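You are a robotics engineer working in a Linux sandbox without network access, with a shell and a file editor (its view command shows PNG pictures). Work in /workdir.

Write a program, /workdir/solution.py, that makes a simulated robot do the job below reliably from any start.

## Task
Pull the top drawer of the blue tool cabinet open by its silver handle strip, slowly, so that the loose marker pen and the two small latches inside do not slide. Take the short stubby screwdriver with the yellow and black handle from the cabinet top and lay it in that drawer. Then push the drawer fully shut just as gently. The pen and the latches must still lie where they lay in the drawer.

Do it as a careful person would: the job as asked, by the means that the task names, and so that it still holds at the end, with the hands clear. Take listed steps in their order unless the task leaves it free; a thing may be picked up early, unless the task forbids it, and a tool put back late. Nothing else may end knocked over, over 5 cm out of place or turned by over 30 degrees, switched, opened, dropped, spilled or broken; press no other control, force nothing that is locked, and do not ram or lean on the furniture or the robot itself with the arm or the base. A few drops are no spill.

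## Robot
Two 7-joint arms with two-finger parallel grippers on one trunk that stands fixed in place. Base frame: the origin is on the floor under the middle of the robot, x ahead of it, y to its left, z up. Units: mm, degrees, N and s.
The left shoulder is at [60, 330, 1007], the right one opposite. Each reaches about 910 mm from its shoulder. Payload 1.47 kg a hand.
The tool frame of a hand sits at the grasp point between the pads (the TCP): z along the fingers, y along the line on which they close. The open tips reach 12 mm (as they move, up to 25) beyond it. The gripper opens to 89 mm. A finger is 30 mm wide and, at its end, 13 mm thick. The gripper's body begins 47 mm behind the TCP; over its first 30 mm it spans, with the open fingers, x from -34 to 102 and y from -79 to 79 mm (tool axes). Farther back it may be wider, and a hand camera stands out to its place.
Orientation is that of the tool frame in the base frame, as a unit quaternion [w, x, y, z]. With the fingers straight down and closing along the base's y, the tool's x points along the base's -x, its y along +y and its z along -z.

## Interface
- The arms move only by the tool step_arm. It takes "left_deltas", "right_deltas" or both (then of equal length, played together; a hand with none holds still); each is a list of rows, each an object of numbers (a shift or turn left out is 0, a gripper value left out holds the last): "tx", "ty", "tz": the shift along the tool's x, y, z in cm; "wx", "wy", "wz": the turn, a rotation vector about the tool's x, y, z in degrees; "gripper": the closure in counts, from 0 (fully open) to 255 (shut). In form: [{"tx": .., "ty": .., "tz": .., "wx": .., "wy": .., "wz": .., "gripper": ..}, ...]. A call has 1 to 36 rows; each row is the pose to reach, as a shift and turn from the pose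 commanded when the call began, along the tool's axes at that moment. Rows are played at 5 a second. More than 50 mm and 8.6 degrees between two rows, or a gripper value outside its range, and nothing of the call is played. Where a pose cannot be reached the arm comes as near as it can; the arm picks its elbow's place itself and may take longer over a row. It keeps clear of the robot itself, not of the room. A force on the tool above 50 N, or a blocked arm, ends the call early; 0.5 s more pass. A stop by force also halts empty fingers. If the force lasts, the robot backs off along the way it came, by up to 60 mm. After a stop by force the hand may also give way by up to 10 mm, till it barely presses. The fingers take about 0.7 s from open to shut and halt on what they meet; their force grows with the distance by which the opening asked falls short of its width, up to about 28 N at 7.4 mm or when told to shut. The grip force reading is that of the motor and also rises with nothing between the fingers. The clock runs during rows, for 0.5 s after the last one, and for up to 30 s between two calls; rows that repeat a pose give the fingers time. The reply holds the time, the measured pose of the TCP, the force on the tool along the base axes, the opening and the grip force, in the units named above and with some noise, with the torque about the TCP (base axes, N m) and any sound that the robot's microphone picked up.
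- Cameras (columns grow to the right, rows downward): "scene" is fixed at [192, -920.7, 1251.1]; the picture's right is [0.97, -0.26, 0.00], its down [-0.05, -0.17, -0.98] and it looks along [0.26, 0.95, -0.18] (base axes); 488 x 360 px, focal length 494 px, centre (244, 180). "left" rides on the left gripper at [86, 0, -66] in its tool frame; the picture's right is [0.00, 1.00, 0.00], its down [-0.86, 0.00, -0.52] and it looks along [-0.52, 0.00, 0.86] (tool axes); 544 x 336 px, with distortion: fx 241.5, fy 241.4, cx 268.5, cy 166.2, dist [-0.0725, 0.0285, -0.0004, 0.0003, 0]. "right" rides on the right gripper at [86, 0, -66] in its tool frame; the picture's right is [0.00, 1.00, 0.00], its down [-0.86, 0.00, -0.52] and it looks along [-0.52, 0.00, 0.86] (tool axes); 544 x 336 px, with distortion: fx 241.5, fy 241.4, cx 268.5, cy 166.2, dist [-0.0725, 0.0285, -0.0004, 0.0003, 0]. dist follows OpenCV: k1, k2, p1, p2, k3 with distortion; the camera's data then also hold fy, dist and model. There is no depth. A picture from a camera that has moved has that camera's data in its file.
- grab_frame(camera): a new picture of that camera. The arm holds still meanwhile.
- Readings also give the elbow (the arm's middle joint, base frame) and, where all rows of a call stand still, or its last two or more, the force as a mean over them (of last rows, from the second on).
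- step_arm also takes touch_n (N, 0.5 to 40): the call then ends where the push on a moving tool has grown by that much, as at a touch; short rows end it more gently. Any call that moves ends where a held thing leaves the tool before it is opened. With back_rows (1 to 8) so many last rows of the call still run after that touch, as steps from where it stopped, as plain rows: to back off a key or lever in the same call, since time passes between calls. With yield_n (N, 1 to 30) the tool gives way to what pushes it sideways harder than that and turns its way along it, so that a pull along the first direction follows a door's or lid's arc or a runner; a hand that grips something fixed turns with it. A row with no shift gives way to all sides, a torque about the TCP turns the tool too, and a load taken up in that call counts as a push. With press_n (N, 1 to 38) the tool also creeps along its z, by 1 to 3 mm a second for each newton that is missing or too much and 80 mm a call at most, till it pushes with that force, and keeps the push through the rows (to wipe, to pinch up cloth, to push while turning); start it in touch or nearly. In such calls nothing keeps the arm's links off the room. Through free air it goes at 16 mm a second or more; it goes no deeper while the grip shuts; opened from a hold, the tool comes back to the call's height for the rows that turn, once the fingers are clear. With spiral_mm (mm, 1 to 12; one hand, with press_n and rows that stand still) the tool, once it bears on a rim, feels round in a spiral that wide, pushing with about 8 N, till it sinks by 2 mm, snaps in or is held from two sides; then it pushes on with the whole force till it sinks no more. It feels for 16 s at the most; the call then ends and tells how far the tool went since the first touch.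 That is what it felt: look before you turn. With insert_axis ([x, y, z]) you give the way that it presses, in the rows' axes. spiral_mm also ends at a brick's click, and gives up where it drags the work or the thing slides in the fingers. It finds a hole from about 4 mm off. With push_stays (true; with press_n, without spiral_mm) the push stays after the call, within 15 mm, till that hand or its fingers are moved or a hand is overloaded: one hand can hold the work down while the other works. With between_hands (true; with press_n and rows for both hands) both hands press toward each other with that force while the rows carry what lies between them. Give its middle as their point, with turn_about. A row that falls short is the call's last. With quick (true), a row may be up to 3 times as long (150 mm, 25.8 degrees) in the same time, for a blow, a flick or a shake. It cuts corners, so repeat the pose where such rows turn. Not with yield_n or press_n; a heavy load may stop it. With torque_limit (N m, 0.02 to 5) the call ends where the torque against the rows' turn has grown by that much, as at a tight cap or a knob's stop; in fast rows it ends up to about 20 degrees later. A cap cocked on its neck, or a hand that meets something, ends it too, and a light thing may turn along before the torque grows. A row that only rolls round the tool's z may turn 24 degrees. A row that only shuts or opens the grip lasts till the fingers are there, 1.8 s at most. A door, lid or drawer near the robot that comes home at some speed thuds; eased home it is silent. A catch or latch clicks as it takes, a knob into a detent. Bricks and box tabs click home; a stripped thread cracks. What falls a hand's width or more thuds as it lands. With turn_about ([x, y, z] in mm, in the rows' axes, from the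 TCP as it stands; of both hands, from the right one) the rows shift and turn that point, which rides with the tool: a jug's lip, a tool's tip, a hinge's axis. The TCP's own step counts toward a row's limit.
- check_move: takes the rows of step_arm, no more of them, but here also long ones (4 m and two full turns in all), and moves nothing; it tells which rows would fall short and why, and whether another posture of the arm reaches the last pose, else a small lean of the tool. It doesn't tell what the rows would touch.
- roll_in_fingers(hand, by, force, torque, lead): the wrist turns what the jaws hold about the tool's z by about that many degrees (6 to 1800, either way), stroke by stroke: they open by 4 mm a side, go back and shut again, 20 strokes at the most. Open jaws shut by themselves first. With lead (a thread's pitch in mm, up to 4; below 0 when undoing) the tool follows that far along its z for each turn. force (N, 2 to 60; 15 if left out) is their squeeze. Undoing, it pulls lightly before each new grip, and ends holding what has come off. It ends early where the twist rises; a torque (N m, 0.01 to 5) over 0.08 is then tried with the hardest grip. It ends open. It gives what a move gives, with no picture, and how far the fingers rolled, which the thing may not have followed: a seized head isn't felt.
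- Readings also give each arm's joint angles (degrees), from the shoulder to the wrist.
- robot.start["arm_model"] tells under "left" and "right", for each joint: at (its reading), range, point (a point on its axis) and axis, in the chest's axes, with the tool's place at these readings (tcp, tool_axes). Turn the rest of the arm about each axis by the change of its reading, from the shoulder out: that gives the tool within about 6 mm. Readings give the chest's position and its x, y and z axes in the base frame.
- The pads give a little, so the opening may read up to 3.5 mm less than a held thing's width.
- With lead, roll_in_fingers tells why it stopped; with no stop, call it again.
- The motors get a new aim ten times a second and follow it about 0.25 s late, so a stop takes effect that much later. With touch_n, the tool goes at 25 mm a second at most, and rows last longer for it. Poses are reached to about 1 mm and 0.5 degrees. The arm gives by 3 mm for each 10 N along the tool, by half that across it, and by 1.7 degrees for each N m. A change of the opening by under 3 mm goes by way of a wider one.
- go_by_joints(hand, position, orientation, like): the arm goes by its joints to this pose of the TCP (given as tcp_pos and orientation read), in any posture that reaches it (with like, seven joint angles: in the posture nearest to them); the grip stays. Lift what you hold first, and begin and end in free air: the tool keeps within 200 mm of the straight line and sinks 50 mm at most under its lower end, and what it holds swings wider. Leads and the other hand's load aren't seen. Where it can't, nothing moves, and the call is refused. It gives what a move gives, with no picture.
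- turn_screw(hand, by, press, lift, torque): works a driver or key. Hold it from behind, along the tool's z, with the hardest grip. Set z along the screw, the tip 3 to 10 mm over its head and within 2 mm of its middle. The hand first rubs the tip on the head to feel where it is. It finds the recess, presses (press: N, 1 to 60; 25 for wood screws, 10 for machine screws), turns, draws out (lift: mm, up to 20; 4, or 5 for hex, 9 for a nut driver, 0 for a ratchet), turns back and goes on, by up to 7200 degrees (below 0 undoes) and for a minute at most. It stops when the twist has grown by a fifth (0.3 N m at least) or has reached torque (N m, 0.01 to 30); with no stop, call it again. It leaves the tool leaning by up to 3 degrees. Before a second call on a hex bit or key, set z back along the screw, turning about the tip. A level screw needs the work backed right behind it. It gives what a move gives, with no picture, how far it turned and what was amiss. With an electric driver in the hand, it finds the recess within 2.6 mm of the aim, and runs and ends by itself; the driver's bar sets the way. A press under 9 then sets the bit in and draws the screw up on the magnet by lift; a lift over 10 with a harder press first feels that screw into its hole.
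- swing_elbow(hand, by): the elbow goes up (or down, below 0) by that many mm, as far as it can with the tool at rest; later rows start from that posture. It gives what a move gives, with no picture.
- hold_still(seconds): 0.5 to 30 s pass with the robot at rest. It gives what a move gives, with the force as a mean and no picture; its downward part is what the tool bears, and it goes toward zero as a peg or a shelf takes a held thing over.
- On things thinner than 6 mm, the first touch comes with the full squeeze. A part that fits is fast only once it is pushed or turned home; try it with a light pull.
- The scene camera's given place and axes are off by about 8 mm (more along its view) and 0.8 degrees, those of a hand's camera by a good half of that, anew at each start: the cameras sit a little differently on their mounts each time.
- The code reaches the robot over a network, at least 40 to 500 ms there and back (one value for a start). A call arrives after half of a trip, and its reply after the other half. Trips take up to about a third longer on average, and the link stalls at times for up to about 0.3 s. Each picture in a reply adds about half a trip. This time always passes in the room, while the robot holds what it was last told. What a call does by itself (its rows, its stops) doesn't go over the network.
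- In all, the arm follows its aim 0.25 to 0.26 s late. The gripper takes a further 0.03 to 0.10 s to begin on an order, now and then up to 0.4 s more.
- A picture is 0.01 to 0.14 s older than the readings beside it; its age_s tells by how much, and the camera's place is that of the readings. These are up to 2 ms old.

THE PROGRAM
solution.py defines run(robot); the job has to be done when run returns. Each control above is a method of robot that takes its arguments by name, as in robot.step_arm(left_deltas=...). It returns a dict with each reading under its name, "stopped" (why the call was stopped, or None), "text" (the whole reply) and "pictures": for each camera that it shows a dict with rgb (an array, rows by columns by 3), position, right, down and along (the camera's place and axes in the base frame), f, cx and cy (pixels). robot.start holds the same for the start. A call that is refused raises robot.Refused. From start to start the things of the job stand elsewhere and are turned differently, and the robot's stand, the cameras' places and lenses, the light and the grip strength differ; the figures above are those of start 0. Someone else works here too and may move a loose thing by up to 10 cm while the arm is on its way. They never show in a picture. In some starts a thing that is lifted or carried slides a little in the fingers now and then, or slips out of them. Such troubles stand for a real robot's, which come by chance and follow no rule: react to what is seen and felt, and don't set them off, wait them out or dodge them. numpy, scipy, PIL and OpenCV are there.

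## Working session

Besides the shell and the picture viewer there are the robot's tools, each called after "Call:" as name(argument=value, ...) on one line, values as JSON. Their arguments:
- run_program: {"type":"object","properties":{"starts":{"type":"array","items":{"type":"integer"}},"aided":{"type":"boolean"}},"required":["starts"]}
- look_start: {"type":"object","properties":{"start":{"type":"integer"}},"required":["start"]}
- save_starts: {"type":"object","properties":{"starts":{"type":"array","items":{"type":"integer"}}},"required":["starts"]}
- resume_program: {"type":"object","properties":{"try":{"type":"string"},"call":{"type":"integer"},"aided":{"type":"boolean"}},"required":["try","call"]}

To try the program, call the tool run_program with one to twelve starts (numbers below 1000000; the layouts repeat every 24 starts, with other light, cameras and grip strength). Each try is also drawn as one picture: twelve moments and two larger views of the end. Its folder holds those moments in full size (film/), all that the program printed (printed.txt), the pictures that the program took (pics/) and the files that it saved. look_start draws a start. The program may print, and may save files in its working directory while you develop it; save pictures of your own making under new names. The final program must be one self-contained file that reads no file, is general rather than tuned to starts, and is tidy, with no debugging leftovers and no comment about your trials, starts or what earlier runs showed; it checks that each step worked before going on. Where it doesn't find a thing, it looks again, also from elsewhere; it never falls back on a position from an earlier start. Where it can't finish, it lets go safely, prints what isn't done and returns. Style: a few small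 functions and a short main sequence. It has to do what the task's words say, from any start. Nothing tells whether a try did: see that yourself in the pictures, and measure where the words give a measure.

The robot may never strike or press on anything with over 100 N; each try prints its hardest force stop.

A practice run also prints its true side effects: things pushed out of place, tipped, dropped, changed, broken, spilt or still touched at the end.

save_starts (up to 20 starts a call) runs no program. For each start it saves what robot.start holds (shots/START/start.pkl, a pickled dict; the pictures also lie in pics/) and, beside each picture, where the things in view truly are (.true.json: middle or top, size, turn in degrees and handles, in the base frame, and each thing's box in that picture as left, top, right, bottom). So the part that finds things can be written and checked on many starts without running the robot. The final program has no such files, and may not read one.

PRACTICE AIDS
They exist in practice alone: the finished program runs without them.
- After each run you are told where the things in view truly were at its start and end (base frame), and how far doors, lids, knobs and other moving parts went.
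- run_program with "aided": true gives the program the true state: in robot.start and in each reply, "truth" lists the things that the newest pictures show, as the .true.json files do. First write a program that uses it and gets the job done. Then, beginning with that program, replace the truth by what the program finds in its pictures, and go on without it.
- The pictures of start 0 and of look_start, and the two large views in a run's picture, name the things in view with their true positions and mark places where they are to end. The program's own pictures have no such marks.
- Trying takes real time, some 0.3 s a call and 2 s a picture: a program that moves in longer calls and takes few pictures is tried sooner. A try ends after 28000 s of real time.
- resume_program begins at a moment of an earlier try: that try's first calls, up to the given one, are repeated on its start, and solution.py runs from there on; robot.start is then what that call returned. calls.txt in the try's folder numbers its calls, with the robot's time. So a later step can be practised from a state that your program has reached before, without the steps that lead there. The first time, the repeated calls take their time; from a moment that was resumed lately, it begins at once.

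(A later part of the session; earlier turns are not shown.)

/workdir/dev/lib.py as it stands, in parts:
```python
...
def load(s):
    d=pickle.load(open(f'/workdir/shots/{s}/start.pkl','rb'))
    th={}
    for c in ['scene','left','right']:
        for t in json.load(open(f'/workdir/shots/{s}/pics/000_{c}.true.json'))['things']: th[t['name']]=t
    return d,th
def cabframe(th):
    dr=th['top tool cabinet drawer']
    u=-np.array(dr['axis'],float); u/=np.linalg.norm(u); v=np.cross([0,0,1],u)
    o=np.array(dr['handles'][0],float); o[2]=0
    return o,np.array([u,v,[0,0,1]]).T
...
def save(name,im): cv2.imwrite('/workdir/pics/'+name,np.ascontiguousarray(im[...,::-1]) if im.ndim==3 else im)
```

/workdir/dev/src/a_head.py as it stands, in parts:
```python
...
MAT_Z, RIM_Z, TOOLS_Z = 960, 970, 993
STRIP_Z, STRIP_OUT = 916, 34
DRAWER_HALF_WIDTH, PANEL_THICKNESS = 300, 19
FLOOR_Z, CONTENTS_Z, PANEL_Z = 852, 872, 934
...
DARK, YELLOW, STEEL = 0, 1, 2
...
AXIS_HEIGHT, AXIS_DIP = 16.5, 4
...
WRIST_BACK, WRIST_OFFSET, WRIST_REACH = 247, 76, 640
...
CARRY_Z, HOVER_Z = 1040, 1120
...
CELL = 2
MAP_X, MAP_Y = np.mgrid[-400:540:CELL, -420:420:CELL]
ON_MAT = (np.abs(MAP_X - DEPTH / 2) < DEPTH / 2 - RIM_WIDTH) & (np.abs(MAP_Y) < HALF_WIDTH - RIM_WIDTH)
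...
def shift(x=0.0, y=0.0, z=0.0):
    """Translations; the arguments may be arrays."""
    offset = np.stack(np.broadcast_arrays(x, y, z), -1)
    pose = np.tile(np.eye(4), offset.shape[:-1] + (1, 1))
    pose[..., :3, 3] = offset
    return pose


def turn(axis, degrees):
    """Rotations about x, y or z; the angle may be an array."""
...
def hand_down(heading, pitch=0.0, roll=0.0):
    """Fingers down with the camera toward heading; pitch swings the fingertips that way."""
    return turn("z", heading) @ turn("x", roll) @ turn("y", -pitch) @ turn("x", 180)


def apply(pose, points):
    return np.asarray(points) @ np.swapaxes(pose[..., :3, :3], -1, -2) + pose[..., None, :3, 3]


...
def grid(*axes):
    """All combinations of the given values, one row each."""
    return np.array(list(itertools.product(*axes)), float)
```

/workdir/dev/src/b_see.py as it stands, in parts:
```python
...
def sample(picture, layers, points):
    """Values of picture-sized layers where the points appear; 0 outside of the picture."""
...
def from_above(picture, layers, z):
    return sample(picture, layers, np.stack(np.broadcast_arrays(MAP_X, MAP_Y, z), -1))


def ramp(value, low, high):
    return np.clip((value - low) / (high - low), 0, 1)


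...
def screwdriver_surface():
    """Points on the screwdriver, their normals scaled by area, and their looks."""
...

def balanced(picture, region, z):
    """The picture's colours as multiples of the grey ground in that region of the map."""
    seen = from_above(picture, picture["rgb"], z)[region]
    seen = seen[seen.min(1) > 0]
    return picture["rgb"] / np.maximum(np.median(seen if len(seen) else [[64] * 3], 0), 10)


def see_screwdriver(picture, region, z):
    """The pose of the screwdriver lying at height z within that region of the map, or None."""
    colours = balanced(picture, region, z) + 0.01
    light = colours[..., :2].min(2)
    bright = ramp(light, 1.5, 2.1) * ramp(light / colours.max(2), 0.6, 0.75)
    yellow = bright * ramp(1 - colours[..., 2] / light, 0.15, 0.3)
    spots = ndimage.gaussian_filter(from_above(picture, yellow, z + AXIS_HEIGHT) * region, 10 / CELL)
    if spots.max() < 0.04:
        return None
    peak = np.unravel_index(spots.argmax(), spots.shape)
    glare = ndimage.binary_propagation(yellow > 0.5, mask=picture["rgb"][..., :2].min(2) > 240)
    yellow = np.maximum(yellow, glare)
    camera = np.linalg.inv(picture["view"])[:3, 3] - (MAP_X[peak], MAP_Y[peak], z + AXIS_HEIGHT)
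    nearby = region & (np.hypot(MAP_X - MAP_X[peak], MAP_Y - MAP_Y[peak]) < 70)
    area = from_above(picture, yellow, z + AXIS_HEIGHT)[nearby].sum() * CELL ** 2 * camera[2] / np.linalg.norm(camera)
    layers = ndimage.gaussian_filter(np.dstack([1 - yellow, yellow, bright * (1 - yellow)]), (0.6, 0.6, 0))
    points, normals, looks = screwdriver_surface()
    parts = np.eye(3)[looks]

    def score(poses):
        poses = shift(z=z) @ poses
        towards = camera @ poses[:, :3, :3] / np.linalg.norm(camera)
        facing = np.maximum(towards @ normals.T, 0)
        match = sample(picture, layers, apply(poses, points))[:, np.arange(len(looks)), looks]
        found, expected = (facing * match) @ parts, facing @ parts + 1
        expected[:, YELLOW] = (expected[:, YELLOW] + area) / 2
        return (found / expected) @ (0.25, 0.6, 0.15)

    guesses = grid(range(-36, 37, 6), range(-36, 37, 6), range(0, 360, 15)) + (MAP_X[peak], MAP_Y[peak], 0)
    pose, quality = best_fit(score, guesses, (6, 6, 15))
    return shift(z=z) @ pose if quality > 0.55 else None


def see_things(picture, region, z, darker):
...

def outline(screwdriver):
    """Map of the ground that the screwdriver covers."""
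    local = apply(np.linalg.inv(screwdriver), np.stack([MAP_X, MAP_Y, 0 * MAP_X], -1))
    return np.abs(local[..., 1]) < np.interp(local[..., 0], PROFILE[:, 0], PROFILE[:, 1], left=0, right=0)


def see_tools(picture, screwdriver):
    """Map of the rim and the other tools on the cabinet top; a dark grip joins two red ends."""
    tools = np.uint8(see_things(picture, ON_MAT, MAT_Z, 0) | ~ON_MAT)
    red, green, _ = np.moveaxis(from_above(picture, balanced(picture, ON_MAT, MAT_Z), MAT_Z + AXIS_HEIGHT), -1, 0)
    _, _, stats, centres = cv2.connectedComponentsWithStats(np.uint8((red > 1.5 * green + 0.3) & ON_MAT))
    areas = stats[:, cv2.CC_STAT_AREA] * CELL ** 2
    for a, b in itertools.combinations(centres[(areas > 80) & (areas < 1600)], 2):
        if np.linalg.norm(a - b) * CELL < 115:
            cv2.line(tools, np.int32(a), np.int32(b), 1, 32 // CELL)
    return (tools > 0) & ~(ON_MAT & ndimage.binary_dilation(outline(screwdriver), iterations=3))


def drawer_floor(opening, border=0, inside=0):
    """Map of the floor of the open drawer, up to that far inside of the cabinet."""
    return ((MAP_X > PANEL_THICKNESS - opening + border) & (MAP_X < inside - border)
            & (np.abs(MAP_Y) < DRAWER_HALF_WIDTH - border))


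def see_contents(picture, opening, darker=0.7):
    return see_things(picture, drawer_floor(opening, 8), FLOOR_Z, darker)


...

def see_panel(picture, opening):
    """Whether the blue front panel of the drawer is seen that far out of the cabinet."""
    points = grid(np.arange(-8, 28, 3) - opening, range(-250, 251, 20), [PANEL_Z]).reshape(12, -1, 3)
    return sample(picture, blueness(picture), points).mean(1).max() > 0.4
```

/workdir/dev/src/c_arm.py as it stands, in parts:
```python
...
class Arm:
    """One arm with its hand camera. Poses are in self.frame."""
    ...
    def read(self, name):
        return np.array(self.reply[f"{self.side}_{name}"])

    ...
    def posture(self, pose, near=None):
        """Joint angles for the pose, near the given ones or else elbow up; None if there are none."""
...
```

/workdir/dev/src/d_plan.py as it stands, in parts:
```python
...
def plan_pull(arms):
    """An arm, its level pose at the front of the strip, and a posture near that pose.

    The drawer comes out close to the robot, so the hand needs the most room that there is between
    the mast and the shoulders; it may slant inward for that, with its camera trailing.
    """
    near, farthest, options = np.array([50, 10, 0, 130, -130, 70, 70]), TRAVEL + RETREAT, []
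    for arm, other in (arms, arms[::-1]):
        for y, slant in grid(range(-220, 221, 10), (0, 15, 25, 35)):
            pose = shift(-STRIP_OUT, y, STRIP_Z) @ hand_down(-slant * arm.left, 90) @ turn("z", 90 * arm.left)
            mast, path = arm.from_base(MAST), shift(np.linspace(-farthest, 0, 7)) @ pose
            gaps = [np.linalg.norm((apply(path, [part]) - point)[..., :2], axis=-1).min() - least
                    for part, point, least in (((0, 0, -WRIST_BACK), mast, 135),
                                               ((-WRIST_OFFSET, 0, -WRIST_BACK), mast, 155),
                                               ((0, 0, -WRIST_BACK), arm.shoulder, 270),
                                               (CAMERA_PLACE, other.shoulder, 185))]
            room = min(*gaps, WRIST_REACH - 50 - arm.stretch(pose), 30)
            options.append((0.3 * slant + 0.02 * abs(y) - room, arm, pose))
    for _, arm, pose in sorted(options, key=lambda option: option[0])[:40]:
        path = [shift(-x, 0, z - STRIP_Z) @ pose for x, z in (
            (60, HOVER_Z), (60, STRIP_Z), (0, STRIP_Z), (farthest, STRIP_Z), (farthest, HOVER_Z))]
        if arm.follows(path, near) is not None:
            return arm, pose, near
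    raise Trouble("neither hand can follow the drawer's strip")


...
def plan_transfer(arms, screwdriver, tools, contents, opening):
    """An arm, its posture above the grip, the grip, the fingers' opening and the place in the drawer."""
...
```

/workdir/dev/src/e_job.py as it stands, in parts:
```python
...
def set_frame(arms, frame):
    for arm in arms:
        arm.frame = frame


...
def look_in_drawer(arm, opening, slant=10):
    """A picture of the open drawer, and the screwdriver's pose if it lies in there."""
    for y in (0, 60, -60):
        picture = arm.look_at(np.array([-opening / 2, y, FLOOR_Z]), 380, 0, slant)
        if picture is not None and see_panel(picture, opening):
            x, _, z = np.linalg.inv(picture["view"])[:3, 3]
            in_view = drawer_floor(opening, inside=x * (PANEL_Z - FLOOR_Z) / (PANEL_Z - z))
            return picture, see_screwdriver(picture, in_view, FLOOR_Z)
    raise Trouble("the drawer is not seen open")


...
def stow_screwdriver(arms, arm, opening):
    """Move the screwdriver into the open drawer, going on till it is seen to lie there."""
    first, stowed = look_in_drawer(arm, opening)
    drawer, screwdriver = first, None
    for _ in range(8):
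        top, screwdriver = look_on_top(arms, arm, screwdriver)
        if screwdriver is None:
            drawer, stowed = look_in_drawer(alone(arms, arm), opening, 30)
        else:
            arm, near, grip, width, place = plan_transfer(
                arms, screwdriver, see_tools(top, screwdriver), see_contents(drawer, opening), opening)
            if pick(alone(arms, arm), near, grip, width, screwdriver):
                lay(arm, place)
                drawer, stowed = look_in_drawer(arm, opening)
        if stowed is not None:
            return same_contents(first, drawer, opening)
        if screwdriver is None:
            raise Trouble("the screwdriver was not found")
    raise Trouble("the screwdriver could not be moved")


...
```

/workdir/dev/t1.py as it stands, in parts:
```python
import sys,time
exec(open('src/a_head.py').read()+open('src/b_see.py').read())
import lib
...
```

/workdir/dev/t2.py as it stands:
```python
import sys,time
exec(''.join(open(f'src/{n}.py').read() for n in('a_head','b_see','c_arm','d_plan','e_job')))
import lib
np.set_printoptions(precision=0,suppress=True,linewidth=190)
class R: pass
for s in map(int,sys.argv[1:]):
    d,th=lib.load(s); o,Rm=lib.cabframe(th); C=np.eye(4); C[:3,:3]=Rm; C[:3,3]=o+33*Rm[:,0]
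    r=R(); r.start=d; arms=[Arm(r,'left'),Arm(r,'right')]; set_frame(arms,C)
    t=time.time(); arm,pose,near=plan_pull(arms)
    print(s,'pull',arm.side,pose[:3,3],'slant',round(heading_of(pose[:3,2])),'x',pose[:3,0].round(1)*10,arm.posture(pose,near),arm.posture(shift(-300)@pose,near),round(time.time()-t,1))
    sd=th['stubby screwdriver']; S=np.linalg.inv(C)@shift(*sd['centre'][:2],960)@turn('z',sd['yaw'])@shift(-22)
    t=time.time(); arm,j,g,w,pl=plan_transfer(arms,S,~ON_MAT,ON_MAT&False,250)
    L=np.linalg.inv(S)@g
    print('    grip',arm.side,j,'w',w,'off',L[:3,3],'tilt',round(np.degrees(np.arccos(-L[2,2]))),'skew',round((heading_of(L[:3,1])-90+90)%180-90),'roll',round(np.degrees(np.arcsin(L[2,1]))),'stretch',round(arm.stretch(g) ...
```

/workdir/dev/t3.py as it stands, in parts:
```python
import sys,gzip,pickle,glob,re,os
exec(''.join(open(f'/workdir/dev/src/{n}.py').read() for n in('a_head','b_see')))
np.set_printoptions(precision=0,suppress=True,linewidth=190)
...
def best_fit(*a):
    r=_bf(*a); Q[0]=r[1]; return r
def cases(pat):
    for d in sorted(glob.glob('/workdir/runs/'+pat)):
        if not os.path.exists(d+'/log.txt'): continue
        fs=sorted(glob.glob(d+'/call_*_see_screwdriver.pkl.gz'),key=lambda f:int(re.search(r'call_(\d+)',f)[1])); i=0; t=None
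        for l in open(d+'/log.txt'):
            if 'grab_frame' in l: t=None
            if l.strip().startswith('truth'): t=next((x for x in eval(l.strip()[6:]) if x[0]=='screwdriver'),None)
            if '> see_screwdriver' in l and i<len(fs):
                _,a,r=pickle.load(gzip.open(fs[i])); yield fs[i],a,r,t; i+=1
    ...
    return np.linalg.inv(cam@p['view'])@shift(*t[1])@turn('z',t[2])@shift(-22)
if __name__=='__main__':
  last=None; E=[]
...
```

```bash
cd /workdir/dev; python3 - <<'E'
p='src/b_see.py'; s=open(p).read()
a=s.index('def balanced'); b=s.index('def outline')
s=s[:a]+'''def balanced(picture, region, z):
    """The picture's colours, tinted so that the ground in that region is grey; and that grey."""
    seen = from_above(picture, picture["rgb"], z)[region]
    seen = seen[seen.min(1) > 0]
    ground = np.maximum(np.median(seen, 0), 10) if len(seen) else np.full(3, 64.0)
    return picture["rgb"] * ground.mean() / ground + 1, ground.mean()


def see_screwdriver(picture, region, z):
    """The pose of the screwdriver lying at height z within that region of the map, or None."""
    colours, ground = balanced(picture, region, z)
    light = colours[..., :2].min(2)
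    bright = ramp(light, min(1.5 * ground, 175), min(2.1 * ground, 210)) * ramp(light / colours.max(2), 0.6, 0.75)
    tinted = bright * ramp(1 - colours[..., 2] / colours[..., 1], 0.1, 0.22)
    glare = ndimage.binary_propagation(tinted > 0.7, mask=picture["rgb"][..., :2].min(2) > 235)
    yellow = np.maximum(tinted, glare)
    seen = from_above(picture, yellow, z + AXIS_HEIGHT) * region
    spots = ndimage.gaussian_filter(seen, 10 / CELL)
    if spots.max() < 0.04:
        return None
    peak = np.unravel_index(spots.argmax(), spots.shape)
    camera = np.linalg.inv(picture["view"])[:3, 3] - (MAP_X[peak], MAP_Y[peak], z + AXIS_HEIGHT)
    camera /= np.linalg.norm(camera)
    area = seen[np.hypot(MAP_X - MAP_X[peak], MAP_Y - MAP_Y[peak]) < 70].sum() * CELL ** 2 * camera[2]
    layers = ndimage.gaussian_filter(np.dstack([1 - yellow, yellow, bright * (1 - tinted)]), (0.6, 0.6, 0))
    points, normals, looks = screwdriver_surface()
    parts = np.eye(3)[looks]

    def score(poses):
        poses = shift(z=z) @ poses
        facing = np.maximum(camera @ poses[:, :3, :3] @ normals.T, 0)
        match = sample(picture, layers, apply(poses, points))[:, np.arange(len(looks)), looks]
        found, expected = (facing * match) @ parts, facing @ parts + 1
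        expected[:, YELLOW] = (expected[:, YELLOW] + area) / 2
        return (found / expected) @ (0.25, 0.6, 0.15)

    guesses = grid(range(-36, 37, 6), range(-36, 37, 6), range(0, 360, 15)) + (MAP_X[peak], MAP_Y[peak], 0)
    pose, quality = best_fit(score, guesses, (6, 6, 15))
    return shift(z=z) @ pose if quality > 0.55 else None


def see_things(picture, region, z, darker):
    """Map of what stands out from the grey ground: coloured, bright, or darker than that share."""
    colours, level = balanced(picture, region, z)
    colours = ndimage.gaussian_filter(from_above(picture, colours, z + 10), (1, 1, 0))
    grey = colours.mean(2)
    coarse = np.where(region & (grey > 0), grey, level)[::5, ::5]
    ground = cv2.resize(ndimage.median_filter(coarse, 11), grey.shape[::-1])
    coloured = np.ptp(colours, axis=2) > 0.25 * np.maximum(grey, ground)
    things = region & (coloured | (grey > np.minimum(1.8 * ground, 220)) | (grey < darker * ground))
    return ndimage.binary_opening(things)


'''+s[b:]
s=s.replace("""    red, green, _ = np.moveaxis(from_above(picture, balanced(picture, ON_MAT, MAT_Z), MAT_Z + AXIS_HEIGHT), -1, 0)
    _, _, stats, centres = cv2.connectedComponentsWithStats(np.uint8((red > 1.5 * green + 0.3) & ON_MAT))
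""","""    colours = from_above(picture, balanced(picture, ON_MAT, MAT_Z)[0], MAT_Z + AXIS_HEIGHT)
    red = ON_MAT & (colours[..., 0] > colours[..., 1] + 45)
    _, _, stats, centres = cv2.connectedComponentsWithStats(np.uint8(red))
""")
open(p,'w').write(s)
p='src/d_plan.py'; s=open(p).read()
s=s.replace("""                                               ((0, 0, -WRIST_BACK), arm.shoulder, 270),
""","""                                               ((0, 0, -WRIST_BACK), arm.shoulder, 270),
                                               ((0, 0, -WRIST_BACK), other.shoulder, 240),
""")
open(p,'w').write(s)
E
python3 t3.py '01[12]*'; python3 t2.py 0 | grep pull
cat > maps.py <<'E'
import sys,gzip,pickle,glob,re
exec(''.join(open(f'/workdir/dev/src/{n}.py').read() for n in('a_head','b_see')))
import lib
def calls(run,name): return [(f,)+pickle.load(gzip.open(f))[1:] for f in sorted(glob.glob(f'/workdir/runs/{run}/call_*_{name}.pkl.gz'),key=lambda f:int(re.search(r'call_(\d+)',f)[1]))]
def overlay(p,z,m,gain=1.5):
    im=np.uint8(np.clip(from_above(p,p['rgb'],z)*gain,0,255)).copy()
    e=m&~ndimage.binary_erosion(m); im[e]=(0,255,0); return im[::-1,::-1]
if __name__=='__main__':
    out=[]; kind=sys.argv[1]
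    for run in sorted(sum([glob.glob('/workdir/runs/'+p) for p in sys.argv[2:]],[])):
        run=run.split('/')[-1]
        if kind=='d':
            cs=calls(run,'see_contents')
            if not cs: continue
            a=cs[0][1]; im=overlay(a[0],FLOOR_Z+10,see_contents(*a[:2]),2)[240:400,50:370].copy()
        else:
            cs=calls(run,'see_tools')
            if not cs: continue
            a=cs[-1][1]; im=overlay(a[0],MAT_Z+10,see_tools(*a),1)
            i,j=(540-a[1][0,3])/2,(420-a[1][1,3])/2
            im=cv2.getRectSubPix(np.ascontiguousarray(im),(213,160),(float(j),float(i)))
        cv2.putText(im,run,(2,10),0,0.35,(255,255,0),1); out.append(im)
    n=3 if kind=='d' else 4
    while len(out)%n: out.append(0*out[0])
    im=np.vstack([np.hstack(out[i:i+n]) for i in range(0,len(out),n)]); lib.save(f'maps_{kind}.png',cv2.resize(im,None,fx=1.5,fy=1.5))
E
python3 maps.py d '012*'; python3 maps.py t '012*'
```

```text
011_start1: 
011_start4: 04[-3,10,-3,q0.90] 
012_start12: 
012_start14: 12[-7,-6,1,q0.85] 
012_start2: 02[-13,-7,0,q0.85] 09MISS0.00 
012_start23: 
012_start3: 06[2,6,-3,q0.60] 07[-1,4,-1,q0.68] 
012_start5: 
012_start8: 
mean [0.03, 0.25, 0.14, 0.85] sd [3.47, 3.32, 1.85, 0.05] 75Traceback (most recent call last):
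  File "/workdir/dev/t2.py", line 9, in <module>
    t=time.time(); arm,pose,near=plan_pull(arms)
                                 ~~~~~~~~~^^^^^^
  File "<string>", line 484, in plan_pull
Trouble: neither hand can follow the drawer's strip
```

View /workdir/pics/maps_d.png

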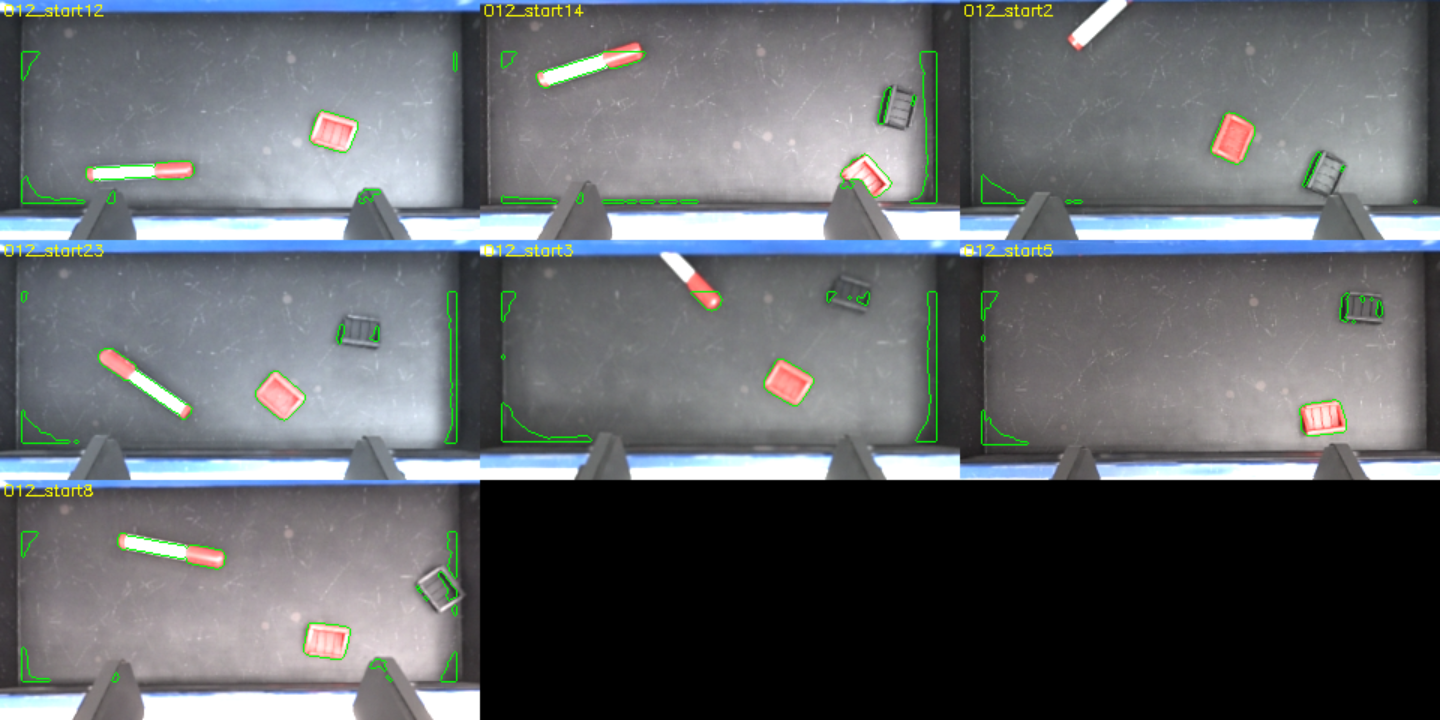

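View /workdir/pics/maps_t.png

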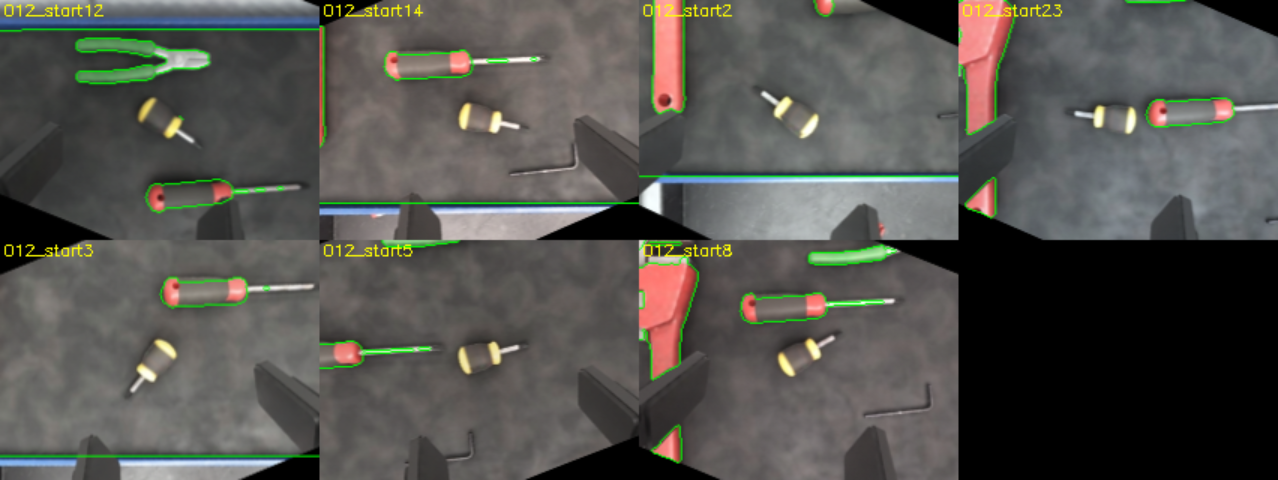

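```bash
cd /workdir/dev; python3 - <<'E'
p='src/b_see.py'; s=open(p).read()
a=s.index('def see_things'); b=s.index('def outline')
s=s[:a]+'''def see_things(picture, region, z):
    """Maps of what stands out from the grey ground: what is coloured or bright, and what is dark."""
    colours, level = balanced(picture, region, z)
    colours = ndimage.gaussian_filter(from_above(picture, colours, z + 10), (1, 1, 0))
    grey = colours.mean(2)
    coarse = np.where(region & (grey > 0), grey, level)[::5, ::5]
    ground = cv2.resize(ndimage.median_filter(coarse, 11), grey.shape[::-1])
    light = (np.ptp(colours, axis=2) > 0.25 * np.maximum(grey, ground)) | (grey > np.minimum(1.5 * ground, 210))
    shade = np.minimum(ndimage.uniform_filter(grey, 5), ground) * region
    return light & region, (shade < 0.87 * ndimage.grey_closing(shade, 70 // CELL)) & region


'''+s[b:]
s=s.replace("np.uint8(see_things(picture, ON_MAT, MAT_Z, 0) | ~ON_MAT)","np.uint8(see_things(picture, ON_MAT, MAT_Z)[0] | ~ON_MAT)")
a=s.index('def drawer_floor'); b=s.index('def see_panel')
s=s[:a]+'''def drawer_floor(opening, inside=0):
    """Map of the floor of the open drawer, up to that far inside of the cabinet."""
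    return (MAP_X > PANEL_THICKNESS - opening) & (MAP_X < inside) & (np.abs(MAP_Y) < DRAWER_HALF_WIDTH)


def floor_in_view(picture, opening):
    """Map of the drawer's floor that the cabinet top leaves in view, less a border."""
    x, _, z = np.linalg.inv(picture["view"])[:3, 3]
    return ndimage.binary_erosion(drawer_floor(opening, x * (PANEL_Z - CONTENTS_Z) / (PANEL_Z - z)), iterations=3)


def see_contents(picture, opening):
    """Maps of the light and of the dark things in the drawer, without the floor's scratches."""
    return [ndimage.binary_opening(things, iterations=2)
            for things in see_things(picture, floor_in_view(picture, opening), FLOOR_Z)]


def same_contents(before, after, opening):
    """Whether the light things in the open part of the drawer are still seen in their places."""
    then, now = (see_contents(picture, opening)[0] for picture in (before, after))
    gone = then & drawer_floor(opening) & ~ndimage.binary_dilation(now, iterations=16 // CELL)
    return gone.sum() * CELL ** 2 < 200


'''+s[b:]
open(p,'w').write(s)
p='src/e_job.py'; s=open(p).read()
s=s.replace("""            x, _, z = np.linalg.inv(picture["view"])[:3, 3]
            in_view = drawer_floor(opening, inside=x * (PANEL_Z - FLOOR_Z) / (PANEL_Z - z))
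            return picture, see_screwdriver(picture, in_view, FLOOR_Z)
""","""            return picture, see_screwdriver(picture, floor_in_view(picture, opening), FLOOR_Z)
""")
s=s.replace("""            arm, near, grip, width, place = plan_transfer(
                arms, screwdriver, see_tools(top, screwdriver), see_contents(drawer, opening), opening)
""","""            tools, contents = see_tools(top, screwdriver), np.any(see_contents(drawer, opening), 0)
            arm, near, grip, width, place = plan_transfer(arms, screwdriver, tools, contents, opening)
""")
open(p,'w').write(s)
E
sed -i 's/FLOOR_Z+10,see_contents(\*a\[:2\]),2)/FLOOR_Z+10,np.any(see_contents(*a[:2]),0),2)/' maps.py
python3 maps.py d '012*'; python3 maps.py t '012*'; python3 -c "
import cv2,numpy as np
a=cv2.imread('/workdir/pics/maps_d.png');b=cv2.imread('/workdir/pics/maps_t.png'); b=np.pad(b,((0,0),(0,a.shape[1]-b.shape[1]),(0,0)));cv2.imwrite('/workdir/pics/maps.png',np.vstack([a,b]))"
python3 - <<'E'
import sys,time
exec(''.join(open(f'src/{n}.py').read() for n in('a_head','b_see','c_arm','d_plan','e_job')))
import lib
np.set_printoptions(precision=0,suppress=True,linewidth=190)
class R: pass
d,th=lib.load(0); o,Rm=lib.cabframe(th); C=np.eye(4); C[:3,:3]=Rm; C[:3,3]=o+33*Rm[:,0]
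r=R(); r.start=d; arms=[Arm(r,'left'),Arm(r,'right')]; set_frame(arms,C)
arm=arms[0]; near=np.array([50, 10, 0, 130, -130, 70, 70])
for y,slant in((100,35),(120,25),(160,0)):
    pose = shift(-STRIP_OUT, y, STRIP_Z) @ hand_down(-slant * arm.left, 90) @ turn("z", 90 * arm.left)
    j=near
    for x,z in((60, HOVER_Z), (60, STRIP_Z), (0, STRIP_Z), (275, STRIP_Z), (275, HOVER_Z)):
        j=arm.posture(shift(-x,0,z-STRIP_Z)@pose,j); print(j,end=' ')
        if j is None: break
    print()
E
```

```text
[  50.  -25.   -0.  149. -108.   66.   38.] [  53.    9.    1.  152. -115.   82.   73.] [  45.    9.   -3.  152. -126.   78.   75.] [ 77.  22.  11. 133. -85.  97.  65.] [ 77.  -6.  11. 132. -84.  96.  36.] 
[ 54. -21.   2. 147. -98.  78.  36.] [  56.   12.    2.  148. -102.   86.   70.] [  48.   11.   -1.  149. -112.   82.   72.] [ 79.  25.  11. 127. -75. 103.  65.] [ 79.  -1.  12. 126. -78. 107.  37.] 
[ 58.  -8.   4. 134. -79. 104.  37.] [ 57.  20.   4. 135. -76.  98.  66.] [ 51.  19.   1. 138. -84.  93.  66.] [ 78.  35.  11. 110. -56. 117.  65.] [ 79.  14.  11. 108. -64. 129.  41.] 
```

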